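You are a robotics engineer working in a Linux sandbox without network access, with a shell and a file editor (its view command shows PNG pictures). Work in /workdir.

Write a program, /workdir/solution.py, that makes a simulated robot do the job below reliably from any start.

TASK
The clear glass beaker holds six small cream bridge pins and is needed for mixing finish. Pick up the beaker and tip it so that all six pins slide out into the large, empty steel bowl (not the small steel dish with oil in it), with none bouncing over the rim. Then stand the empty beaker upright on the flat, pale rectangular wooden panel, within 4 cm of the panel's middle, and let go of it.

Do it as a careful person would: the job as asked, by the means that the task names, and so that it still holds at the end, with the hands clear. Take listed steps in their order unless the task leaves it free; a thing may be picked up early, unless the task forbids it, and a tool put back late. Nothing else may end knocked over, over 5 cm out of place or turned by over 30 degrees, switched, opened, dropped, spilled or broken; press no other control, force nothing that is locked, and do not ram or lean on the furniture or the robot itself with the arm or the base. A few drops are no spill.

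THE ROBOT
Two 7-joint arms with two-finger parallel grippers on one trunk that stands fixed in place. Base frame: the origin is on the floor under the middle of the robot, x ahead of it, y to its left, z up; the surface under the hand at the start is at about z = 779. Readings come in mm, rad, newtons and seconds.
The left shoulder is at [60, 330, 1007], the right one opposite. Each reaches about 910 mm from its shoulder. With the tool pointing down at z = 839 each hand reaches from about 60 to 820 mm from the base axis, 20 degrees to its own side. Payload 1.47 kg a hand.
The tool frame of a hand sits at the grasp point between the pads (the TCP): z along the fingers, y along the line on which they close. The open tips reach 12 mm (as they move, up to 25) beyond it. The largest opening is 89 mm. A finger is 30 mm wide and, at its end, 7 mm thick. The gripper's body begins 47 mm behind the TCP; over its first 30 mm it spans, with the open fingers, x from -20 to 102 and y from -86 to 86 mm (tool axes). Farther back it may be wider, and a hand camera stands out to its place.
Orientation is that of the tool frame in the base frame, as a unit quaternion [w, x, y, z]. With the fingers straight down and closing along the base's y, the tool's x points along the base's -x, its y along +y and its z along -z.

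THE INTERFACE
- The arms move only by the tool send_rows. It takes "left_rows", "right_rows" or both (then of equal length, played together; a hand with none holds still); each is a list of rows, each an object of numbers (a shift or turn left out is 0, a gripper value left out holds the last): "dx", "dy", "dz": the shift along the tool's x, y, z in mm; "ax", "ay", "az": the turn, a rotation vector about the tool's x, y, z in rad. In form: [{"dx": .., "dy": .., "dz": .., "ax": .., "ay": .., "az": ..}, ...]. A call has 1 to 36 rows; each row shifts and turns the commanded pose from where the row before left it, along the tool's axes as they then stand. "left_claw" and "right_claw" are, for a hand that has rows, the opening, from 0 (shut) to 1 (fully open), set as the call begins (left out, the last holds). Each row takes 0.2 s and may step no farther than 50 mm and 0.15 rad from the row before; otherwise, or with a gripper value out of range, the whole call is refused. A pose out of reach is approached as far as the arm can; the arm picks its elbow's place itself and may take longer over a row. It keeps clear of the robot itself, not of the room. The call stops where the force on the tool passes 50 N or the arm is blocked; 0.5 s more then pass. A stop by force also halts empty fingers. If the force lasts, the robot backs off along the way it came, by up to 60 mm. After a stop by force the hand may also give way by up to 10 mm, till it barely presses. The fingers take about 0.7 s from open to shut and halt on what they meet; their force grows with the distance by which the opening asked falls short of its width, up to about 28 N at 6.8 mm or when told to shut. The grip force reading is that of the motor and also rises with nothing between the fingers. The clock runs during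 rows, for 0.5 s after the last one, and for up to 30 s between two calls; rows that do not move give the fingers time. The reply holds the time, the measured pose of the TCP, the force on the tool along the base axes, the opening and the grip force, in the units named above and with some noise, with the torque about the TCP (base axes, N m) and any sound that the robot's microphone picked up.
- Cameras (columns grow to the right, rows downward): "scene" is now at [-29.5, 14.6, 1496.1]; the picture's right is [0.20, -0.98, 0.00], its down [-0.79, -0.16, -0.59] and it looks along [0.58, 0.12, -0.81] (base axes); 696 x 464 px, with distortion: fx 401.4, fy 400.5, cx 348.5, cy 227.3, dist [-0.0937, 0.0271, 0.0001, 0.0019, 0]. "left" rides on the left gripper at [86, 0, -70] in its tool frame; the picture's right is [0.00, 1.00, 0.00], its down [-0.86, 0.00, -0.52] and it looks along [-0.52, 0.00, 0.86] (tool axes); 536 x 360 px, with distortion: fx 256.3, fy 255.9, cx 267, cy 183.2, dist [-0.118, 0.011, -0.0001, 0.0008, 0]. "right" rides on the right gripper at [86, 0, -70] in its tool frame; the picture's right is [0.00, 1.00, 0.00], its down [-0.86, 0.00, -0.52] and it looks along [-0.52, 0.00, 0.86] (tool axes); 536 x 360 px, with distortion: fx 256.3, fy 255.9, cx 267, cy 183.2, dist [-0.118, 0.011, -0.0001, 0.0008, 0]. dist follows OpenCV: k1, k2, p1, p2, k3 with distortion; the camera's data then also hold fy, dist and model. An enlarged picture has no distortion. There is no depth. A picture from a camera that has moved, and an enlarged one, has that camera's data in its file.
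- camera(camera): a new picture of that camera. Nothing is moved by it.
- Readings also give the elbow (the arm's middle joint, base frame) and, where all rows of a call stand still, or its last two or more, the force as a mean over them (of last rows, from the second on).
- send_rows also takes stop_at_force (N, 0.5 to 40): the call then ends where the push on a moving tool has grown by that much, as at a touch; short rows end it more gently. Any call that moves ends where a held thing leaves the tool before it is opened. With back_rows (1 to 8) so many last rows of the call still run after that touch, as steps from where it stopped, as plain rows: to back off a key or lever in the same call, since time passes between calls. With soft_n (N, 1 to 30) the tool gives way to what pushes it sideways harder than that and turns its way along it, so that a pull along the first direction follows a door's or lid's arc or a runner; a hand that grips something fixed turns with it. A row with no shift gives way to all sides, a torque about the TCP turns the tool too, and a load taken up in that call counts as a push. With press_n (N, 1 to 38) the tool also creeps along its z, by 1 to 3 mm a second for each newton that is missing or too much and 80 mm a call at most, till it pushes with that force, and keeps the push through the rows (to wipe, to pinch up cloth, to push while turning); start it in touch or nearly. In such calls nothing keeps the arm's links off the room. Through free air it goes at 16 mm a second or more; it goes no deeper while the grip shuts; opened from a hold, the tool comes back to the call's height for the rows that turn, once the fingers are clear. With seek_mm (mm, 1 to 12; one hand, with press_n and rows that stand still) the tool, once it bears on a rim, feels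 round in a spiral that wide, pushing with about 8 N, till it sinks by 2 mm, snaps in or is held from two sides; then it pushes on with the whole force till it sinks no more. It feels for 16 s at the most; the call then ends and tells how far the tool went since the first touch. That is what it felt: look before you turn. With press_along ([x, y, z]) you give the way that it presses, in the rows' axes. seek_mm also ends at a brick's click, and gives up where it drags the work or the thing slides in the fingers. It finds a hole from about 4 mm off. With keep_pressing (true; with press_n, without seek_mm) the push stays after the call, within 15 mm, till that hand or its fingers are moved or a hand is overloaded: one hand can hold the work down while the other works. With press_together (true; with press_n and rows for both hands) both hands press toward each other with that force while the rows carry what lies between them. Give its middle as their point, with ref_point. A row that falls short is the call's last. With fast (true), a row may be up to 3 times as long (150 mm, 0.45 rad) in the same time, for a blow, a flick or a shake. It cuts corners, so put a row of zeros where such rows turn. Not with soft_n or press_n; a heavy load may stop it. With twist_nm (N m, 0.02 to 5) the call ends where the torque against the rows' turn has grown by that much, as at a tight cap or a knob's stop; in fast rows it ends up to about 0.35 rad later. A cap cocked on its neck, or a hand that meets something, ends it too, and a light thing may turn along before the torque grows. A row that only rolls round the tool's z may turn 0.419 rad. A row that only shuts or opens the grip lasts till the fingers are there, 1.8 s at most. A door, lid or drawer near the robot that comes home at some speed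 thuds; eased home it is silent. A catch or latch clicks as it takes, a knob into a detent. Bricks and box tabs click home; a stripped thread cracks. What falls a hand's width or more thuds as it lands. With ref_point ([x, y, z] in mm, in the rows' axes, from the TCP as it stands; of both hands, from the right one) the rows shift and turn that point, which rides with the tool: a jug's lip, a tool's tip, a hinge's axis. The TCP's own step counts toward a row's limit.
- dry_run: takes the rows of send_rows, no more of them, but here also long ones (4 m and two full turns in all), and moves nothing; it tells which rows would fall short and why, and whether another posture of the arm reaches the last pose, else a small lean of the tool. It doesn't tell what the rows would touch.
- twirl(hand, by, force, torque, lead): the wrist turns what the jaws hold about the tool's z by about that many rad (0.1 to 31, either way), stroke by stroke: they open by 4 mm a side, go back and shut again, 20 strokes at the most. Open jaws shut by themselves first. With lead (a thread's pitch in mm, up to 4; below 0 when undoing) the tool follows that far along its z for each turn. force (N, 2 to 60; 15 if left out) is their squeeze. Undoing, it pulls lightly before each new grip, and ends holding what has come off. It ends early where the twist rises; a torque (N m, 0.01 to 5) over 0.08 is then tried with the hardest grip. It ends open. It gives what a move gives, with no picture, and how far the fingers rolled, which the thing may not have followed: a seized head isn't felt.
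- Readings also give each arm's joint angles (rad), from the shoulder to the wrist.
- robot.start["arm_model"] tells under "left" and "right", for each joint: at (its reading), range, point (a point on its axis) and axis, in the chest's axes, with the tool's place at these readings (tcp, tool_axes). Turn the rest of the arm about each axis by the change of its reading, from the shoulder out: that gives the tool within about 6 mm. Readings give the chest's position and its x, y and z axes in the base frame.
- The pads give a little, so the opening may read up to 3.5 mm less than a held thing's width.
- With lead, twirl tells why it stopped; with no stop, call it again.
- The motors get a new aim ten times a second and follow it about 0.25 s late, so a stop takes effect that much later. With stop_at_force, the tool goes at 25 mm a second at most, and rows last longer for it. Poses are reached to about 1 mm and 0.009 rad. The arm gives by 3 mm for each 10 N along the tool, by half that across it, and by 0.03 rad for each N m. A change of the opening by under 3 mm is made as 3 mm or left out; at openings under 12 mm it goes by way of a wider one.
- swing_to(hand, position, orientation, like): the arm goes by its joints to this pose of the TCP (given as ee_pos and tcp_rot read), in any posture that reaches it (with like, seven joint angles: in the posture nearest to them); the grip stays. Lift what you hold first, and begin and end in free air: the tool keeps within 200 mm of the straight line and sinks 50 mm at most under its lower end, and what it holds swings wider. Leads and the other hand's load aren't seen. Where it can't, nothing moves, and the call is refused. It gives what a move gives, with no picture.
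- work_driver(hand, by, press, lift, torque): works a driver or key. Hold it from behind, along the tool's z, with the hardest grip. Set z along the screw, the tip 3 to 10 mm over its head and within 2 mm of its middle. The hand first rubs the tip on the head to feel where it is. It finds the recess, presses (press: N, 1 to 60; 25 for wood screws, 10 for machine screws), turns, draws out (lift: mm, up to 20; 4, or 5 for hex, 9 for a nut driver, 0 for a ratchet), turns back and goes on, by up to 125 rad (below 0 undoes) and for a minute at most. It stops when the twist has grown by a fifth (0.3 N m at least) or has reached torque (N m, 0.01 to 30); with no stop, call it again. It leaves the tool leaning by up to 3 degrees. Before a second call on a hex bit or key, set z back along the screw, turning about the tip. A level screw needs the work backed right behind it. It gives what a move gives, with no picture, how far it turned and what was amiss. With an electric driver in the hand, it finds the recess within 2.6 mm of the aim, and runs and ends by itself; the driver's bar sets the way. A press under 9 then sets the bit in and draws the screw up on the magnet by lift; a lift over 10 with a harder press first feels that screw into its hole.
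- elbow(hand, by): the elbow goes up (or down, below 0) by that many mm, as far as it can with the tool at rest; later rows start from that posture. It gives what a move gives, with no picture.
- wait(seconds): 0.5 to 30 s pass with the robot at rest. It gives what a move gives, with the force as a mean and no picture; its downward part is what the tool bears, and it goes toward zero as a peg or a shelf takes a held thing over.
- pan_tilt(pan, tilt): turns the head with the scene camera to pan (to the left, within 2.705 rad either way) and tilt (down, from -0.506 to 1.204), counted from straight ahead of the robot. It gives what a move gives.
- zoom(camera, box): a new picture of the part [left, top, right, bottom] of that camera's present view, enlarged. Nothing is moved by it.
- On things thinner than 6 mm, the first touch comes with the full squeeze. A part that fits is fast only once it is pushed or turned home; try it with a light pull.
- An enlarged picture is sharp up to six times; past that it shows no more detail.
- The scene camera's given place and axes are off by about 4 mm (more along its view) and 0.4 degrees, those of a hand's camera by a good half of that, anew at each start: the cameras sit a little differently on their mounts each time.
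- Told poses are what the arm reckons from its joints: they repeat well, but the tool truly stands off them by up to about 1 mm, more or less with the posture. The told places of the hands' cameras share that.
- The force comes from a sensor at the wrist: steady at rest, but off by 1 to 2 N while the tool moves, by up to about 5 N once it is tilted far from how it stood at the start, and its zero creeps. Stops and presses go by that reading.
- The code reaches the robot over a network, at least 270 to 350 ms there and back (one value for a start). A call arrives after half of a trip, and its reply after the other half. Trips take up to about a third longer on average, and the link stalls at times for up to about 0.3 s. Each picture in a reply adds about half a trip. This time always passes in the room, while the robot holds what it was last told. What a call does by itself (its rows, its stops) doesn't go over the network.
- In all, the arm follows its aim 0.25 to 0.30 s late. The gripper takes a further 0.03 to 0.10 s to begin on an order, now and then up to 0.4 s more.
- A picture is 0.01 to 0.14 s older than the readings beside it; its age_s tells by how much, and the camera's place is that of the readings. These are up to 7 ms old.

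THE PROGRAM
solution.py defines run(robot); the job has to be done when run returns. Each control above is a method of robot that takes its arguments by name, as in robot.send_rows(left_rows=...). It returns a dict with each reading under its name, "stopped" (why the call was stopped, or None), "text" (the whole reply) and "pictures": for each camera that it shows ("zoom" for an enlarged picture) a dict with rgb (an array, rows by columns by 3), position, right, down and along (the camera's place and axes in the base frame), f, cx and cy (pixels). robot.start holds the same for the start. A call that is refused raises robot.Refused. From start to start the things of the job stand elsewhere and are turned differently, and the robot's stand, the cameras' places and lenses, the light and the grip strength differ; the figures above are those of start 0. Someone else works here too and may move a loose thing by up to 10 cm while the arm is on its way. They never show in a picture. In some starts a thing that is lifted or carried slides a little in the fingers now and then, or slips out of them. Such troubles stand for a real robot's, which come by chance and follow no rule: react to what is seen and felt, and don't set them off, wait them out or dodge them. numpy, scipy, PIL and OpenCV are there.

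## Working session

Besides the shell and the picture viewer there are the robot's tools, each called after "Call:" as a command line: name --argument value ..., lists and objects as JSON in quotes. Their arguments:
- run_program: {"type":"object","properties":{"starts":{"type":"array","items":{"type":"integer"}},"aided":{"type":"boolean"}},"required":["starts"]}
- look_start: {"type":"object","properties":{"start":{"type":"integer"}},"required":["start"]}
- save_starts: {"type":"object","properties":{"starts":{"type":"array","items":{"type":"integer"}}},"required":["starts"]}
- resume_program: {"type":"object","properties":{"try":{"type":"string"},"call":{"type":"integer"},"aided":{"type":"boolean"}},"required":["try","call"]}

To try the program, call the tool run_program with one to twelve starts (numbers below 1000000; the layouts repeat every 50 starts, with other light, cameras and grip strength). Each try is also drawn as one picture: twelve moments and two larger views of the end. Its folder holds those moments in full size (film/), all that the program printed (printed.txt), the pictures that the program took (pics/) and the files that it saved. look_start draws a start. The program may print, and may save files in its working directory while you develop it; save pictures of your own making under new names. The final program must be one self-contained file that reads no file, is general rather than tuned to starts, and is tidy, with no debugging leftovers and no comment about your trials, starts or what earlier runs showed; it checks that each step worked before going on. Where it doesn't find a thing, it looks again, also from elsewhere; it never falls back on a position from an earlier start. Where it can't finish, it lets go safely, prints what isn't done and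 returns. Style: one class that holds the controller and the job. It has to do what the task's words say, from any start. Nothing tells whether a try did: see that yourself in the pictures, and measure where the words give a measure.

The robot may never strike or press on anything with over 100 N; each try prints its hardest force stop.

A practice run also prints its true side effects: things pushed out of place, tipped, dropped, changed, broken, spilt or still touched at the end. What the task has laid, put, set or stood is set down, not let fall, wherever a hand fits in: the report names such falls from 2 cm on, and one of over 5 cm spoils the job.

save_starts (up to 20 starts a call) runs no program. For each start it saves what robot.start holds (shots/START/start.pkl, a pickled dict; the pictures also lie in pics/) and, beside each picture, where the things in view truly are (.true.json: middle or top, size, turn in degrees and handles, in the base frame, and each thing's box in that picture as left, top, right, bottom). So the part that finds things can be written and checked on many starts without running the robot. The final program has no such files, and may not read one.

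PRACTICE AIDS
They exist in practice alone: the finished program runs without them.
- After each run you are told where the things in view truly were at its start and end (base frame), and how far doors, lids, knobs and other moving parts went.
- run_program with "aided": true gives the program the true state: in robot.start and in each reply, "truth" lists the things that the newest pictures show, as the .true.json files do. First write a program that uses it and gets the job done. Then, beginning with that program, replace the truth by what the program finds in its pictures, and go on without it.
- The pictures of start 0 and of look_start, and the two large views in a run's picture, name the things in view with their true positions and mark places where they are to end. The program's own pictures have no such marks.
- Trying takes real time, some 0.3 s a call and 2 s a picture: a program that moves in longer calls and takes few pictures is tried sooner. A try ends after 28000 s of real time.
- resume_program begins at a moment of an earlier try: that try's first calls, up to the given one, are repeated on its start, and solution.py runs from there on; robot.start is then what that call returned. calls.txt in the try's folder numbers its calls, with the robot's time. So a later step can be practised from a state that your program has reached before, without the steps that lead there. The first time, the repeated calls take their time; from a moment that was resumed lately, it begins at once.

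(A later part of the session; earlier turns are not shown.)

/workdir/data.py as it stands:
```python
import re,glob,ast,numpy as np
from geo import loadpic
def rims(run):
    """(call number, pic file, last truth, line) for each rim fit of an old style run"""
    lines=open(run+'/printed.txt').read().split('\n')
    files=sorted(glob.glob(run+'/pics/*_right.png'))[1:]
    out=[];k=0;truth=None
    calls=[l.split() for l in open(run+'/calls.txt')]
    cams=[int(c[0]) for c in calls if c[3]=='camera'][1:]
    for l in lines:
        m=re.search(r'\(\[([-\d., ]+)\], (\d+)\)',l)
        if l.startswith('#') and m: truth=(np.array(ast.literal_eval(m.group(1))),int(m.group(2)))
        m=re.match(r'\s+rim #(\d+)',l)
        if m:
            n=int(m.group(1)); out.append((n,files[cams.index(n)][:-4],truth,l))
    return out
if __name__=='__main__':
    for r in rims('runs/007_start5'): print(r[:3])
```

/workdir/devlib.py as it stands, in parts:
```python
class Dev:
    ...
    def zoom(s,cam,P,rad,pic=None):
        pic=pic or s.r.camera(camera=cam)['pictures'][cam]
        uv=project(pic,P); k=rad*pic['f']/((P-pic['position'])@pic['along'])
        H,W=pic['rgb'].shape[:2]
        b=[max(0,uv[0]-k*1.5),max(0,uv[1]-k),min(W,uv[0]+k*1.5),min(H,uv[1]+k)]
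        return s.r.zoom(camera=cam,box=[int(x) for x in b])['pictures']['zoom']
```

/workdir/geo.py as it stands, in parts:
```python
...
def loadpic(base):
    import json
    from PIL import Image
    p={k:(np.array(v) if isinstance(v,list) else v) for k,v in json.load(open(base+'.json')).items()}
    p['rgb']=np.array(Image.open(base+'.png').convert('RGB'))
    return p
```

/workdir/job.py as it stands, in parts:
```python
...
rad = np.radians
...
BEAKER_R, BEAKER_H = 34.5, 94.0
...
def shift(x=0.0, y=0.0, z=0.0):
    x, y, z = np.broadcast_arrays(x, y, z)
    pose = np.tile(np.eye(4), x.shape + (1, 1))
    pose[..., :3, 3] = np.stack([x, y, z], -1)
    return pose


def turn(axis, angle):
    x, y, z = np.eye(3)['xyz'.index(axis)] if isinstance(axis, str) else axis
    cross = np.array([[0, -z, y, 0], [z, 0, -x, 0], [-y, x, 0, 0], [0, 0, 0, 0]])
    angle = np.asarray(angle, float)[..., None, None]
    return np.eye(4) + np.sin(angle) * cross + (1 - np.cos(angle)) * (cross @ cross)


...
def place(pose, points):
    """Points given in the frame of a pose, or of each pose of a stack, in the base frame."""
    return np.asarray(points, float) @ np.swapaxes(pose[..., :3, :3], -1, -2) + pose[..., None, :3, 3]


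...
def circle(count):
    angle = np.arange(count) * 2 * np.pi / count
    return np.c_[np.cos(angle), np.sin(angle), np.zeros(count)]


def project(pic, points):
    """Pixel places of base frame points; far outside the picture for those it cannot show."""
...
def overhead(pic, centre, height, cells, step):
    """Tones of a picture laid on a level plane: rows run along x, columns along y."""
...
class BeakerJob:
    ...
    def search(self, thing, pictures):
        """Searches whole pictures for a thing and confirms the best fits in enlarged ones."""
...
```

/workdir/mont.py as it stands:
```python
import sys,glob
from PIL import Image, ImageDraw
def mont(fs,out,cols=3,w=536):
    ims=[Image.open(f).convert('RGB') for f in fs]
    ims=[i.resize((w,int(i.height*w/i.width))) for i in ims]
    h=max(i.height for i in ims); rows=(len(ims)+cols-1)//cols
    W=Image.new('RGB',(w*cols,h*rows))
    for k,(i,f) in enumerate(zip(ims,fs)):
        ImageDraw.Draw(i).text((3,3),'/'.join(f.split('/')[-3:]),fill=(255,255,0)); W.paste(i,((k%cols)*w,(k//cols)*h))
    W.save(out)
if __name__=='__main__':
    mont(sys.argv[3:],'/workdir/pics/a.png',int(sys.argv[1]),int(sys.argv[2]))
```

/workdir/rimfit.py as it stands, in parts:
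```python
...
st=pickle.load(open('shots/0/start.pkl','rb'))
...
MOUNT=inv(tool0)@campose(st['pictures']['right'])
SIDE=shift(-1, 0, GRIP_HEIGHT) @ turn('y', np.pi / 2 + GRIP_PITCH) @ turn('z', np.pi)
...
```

```bash
cd /workdir && fs=""; for r in runs/006_start0 runs/007_start{1,2,3,4,5,8,10,21}; do fs="$fs $(ls $r/pics/*zoom.png | awk -F/ '{n=substr($4,1,3)+0; if(n>33 && n<44) print}' | head -1)"; done; echo $fs; python3 mont.py 3 536 $fs
```

```text
runs/006_start0/pics/040_zoom.png runs/007_start1/pics/040_zoom.png runs/007_start2/pics/041_zoom.png runs/007_start3/pics/040_zoom.png runs/007_start4/pics/041_zoom.png runs/007_start8/pics/040_zoom.png runs/007_start10/pics/042_zoom.png runs/007_start21/pics/040_zoom.png
```

View /workdir/pics/a.png

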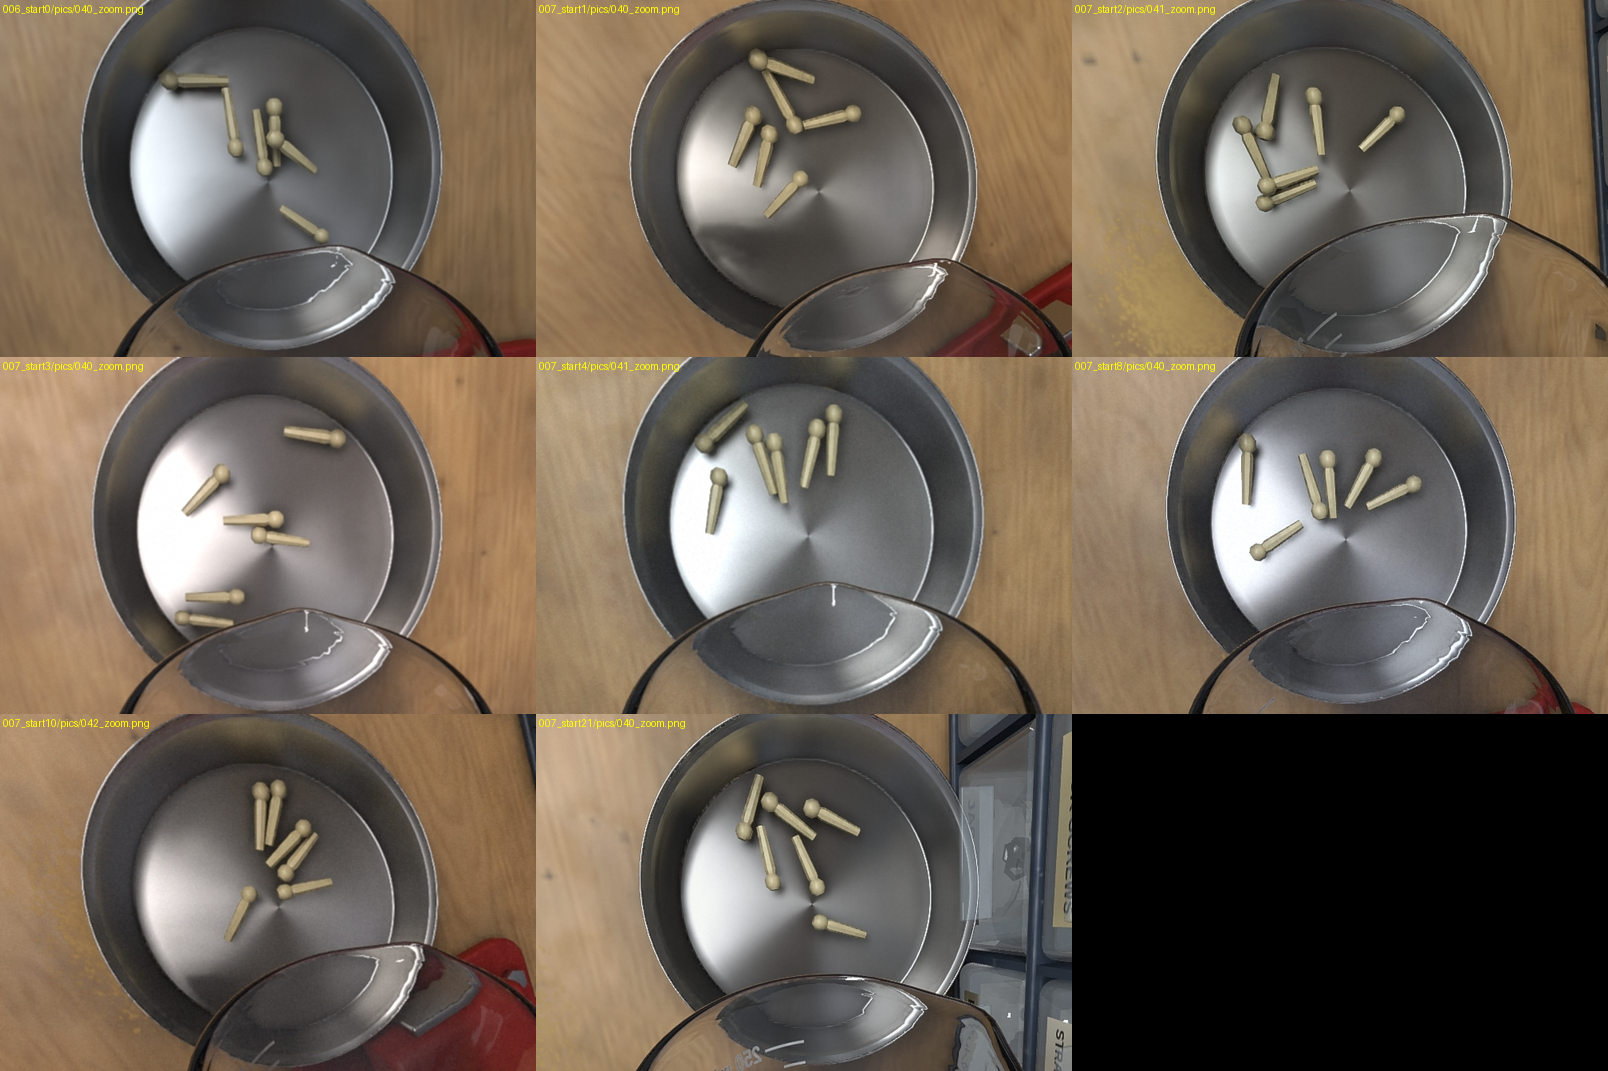

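```bash
cd /workdir && cat > cnt.py <<'EOF'
import sys,glob,time,re,numpy as np,cv2
from geo import loadpic
from job import *
def count(pic,centre,show=None):
    light,warm,yellow,seen=overhead(pic,centre,17,130,0.5)
    radius=np.hypot(*np.indices(light.shape)-130)*0.5
    floor=seen&(radius<62)
    tint=np.median(warm[floor])
    cream=np.clip((warm-tint-0.12)/0.1,0,1)*floor*(yellow+0.4*warm>0.04)
    cream=(cream*np.clip(light-np.percentile(light[cream>0.5],90)+1.3,0,1.3)/1.3).astype(np.float32) if cream.max()>0.5 else cream.astype(np.float32)
    c0=cream.copy()
    x,y=(np.indices((65,65))-32)*0.5
    along=[np.abs(x*np.cos(a)+y*np.sin(a)) for a in rad(np.arange(0,180,7.5))]
    across=along[12:]+along[:12]
    bars=[((a<13)&(b<1.6)).astype(np.float32) for a,b in zip(along,across)]
    sc=[]
    for n in range(8):
        fits=np.array([cv2.filter2D(cream,-1,bar/bar.sum(),borderType=cv2.BORDER_CONSTANT) for bar in bars])
        k,i,j=np.unravel_index(fits.argmax(),fits.shape); sc.append(fits.max())
        pad=np.pad(cream,32); pad[i:i+65,j:j+65]*=~((along[k]<15)&(across[k]<3.2)); cream=pad[32:-32,32:-32].copy()
    if show is not None: show.append(np.dstack([c0,cream,cream])*255)
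    return np.round(sc,2),tint,np.median(warm[c0>0.5]),np.median((yellow+.4*warm)[c0>0.5])
show=[]
for r in ['runs/006_start0']+['runs/007_start%d'%s for s in (1,2,3,4,8,10,21)]:
    f=[f for f in sorted(glob.glob(r+'/pics/*zoom.png')) if 33<int(f.split('/')[-1][:3])<44][0]
    l=[l for l in open(r+'/printed.txt') if 'match' in l and 'bowl' in l][-2]
    c=np.array(re.search(r'\[([^\]]*)\]',l).group(1).split(),float)
    t=time.time(); print(r,count(loadpic(f[:-4]),c,show),'%.1f'%(time.time()-t))
cv2.imwrite('pics/a.png',np.vstack([np.hstack(show[:4]),np.hstack(show[4:])]))
EOF
python3 cnt.py
```

```text
runs/006_start0 (array([0.94, 0.92, 0.88, 0.74, 0.72, 0.47, 0.05, 0.05], dtype=float32), np.float32(-0.01961422), np.float32(0.25748444), np.float32(0.053988792)) 0.6
runs/007_start1 (array([0.94, 0.92, 0.92, 0.91, 0.81, 0.77, 0.04, 0.04], dtype=float32), np.float32(0.090212345), np.float32(0.3589816), np.float32(0.05321999)) 0.6
runs/007_start2 (array([0.93, 0.91, 0.85, 0.84, 0.82, 0.79, 0.07, 0.04], dtype=float32), np.float32(0.03882408), np.float32(0.29433227), np.float32(0.06397834)) 0.6
runs/007_start3 (array([0.01, 0.  , 0.  , 0.  , 0.  , 0.  , 0.  , 0.  ], dtype=float32), np.float32(0.05723095), np.float32(0.43892217), np.float32(0.041468196)) 0.6
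runs/007_start4 (array([0.93, 0.91, 0.91, 0.89, 0.72, 0.67, 0.12, 0.05], dtype=float32), np.float32(-0.021501541), np.float32(0.24450779), np.float32(0.06186209)) 0.6
runs/007_start8 (array([0.78, 0.74, 0.62, 0.6 , 0.53, 0.41, 0.08, 0.08], dtype=float32), np.float32(-0.040454865), np.float32(0.21649647), np.float32(0.045697786)) 0.6
runs/007_start10 (array([0.75, 0.67, 0.59, 0.56, 0.38, 0.22, 0.05, 0.01], dtype=float32), np.float32(0.06691885), np.float32(0.36439824), np.float32(0.044989876)) 0.6
runs/007_start21 (array([0.94, 0.91, 0.9 , 0.9 , 0.78, 0.62, 0.08, 0.07], dtype=float32), np.float32(0.00020599365), np.float32(0.26290703), np.float32(0.051282123)) 0.6[ WARN:0@4.872] global loadsave.cpp:1063 imwrite_ Unsupported depth image for selected encoder is fallbacked to CV_8U.
```

View /workdir/pics/a.png

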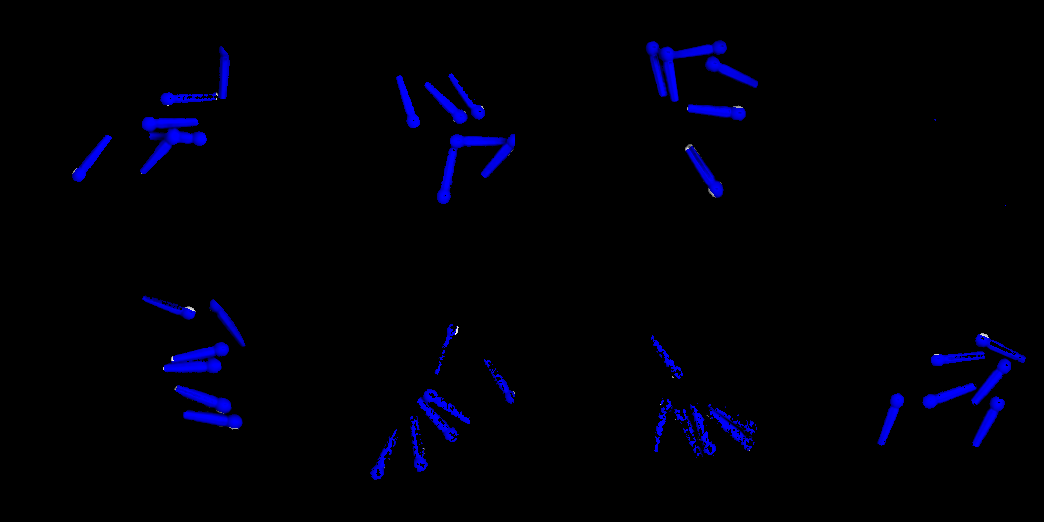

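```bash
cd /workdir && sed -i 's/\*floor\*(yellow+0.4\*warm>0.04)/*floor/; s/radius<62/radius<65/' cnt.py && python3 cnt.py 2>&1 | cut -c1-110; cat > look.py <<'EOF'
from rimfit import *
p=dict(st['pictures']['right'])
for tilt,h,back in ((65,125,-20),(60,150,-20),(55,160,-30),(55,170,-40),(50,170,-50),(45,170,-70),(60,165,-30)):
    B=shift(0,0,h)@shift(back,0)@turn('y',rad(tilt))@shift(-BEAKER_R,0,-BEAKER_H)
    C=B@SIDE@MOUNT
    p.update(zip(('right','down','along','position'),C[:3].T))
    xs=np.arange(-200,300,2.)
    px=project(p,np.c_[xs,0*xs,0*xs+42]); ok=(px[:,1]>0)&(px[:,1]<132)
    px2=project(p,np.c_[xs,0*xs,0*xs+17]); ok2=(px2[:,1]>0)&(px2[:,1]<132)
    print(tilt,h,back,'cam',C[:3,3],'free at rim',xs[ok][[0,-1]],'at floor',xs[ok2][[0,-1]],'foot low %.0f'%place(B,circle(16)*35)[:,2].min())
EOF
python3 look.py
```

```text
[ WARN:0@4.723] global loadsave.cpp:1063 imwrite_ Unsupported depth image for selected encoder is fallbacked t
runs/006_start0 (array([0.95, 0.92, 0.9 , 0.88, 0.78, 0.49, 0.1 , 0.07], dtype=float32), np.float32(-0.0201077
runs/007_start1 (array([0.95, 0.94, 0.93, 0.92, 0.88, 0.86, 0.24, 0.23], dtype=float32), np.float32(0.08902836
runs/007_start2 (array([0.94, 0.92, 0.85, 0.84, 0.83, 0.79, 0.07, 0.06], dtype=float32), np.float32(0.03743601
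runs/007_start3 (array([0.95, 0.94, 0.89, 0.88, 0.85, 0.79, 0.12, 0.1 ], dtype=float32), np.float32(0.05726385
runs/007_start4 (array([0.93, 0.92, 0.92, 0.89, 0.75, 0.71, 0.13, 0.07], dtype=float32), np.float32(-0.0227408
runs/007_start8 (array([0.93, 0.93, 0.93, 0.91, 0.84, 0.82, 0.09, 0.06], dtype=float32), np.float32(-0.0427355
runs/007_start10 (array([0.96, 0.94, 0.94, 0.93, 0.93, 0.92, 0.1 , 0.08], dtype=float32), np.float32(0.0668854
runs/007_start21 (array([0.95, 0.92, 0.92, 0.91, 0.86, 0.8 , 0.14, 0.11], dtype=float32), np.float32(-0.000277
65 125 -20 cam [ -4.5  -0.5 227.2] free at rim [-26.  58.] at floor [-28.  68.] foot low 85
60 150 -20 cam [-13.4  -0.5 253.2] free at rim [-20.  80.] at floor [-20.  92.] foot low 103
55 160 -30 cam [-32.5  -0.5 263.4] free at rim [-20.  90.] at floor [-18. 104.] foot low 106
55 170 -40 cam [-42.5  -0.5 273.4] free at rim [-28.  86.] at floor [-28. 100.] foot low 116
50 170 -50 cam [-61.5  -0.5 272.7] free at rim [-28.  94.] at floor [-24. 112.] foot low 109
45 170 -70 cam [-90.4  -0.5 271.4] free at rim [-36.  96.] at floor [-30. 116.] foot low 103
60 165 -30 cam [-23.4  -0.5 268.2] free at rim [-30.  78.] at floor [-30.  88.] foot low 118
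```

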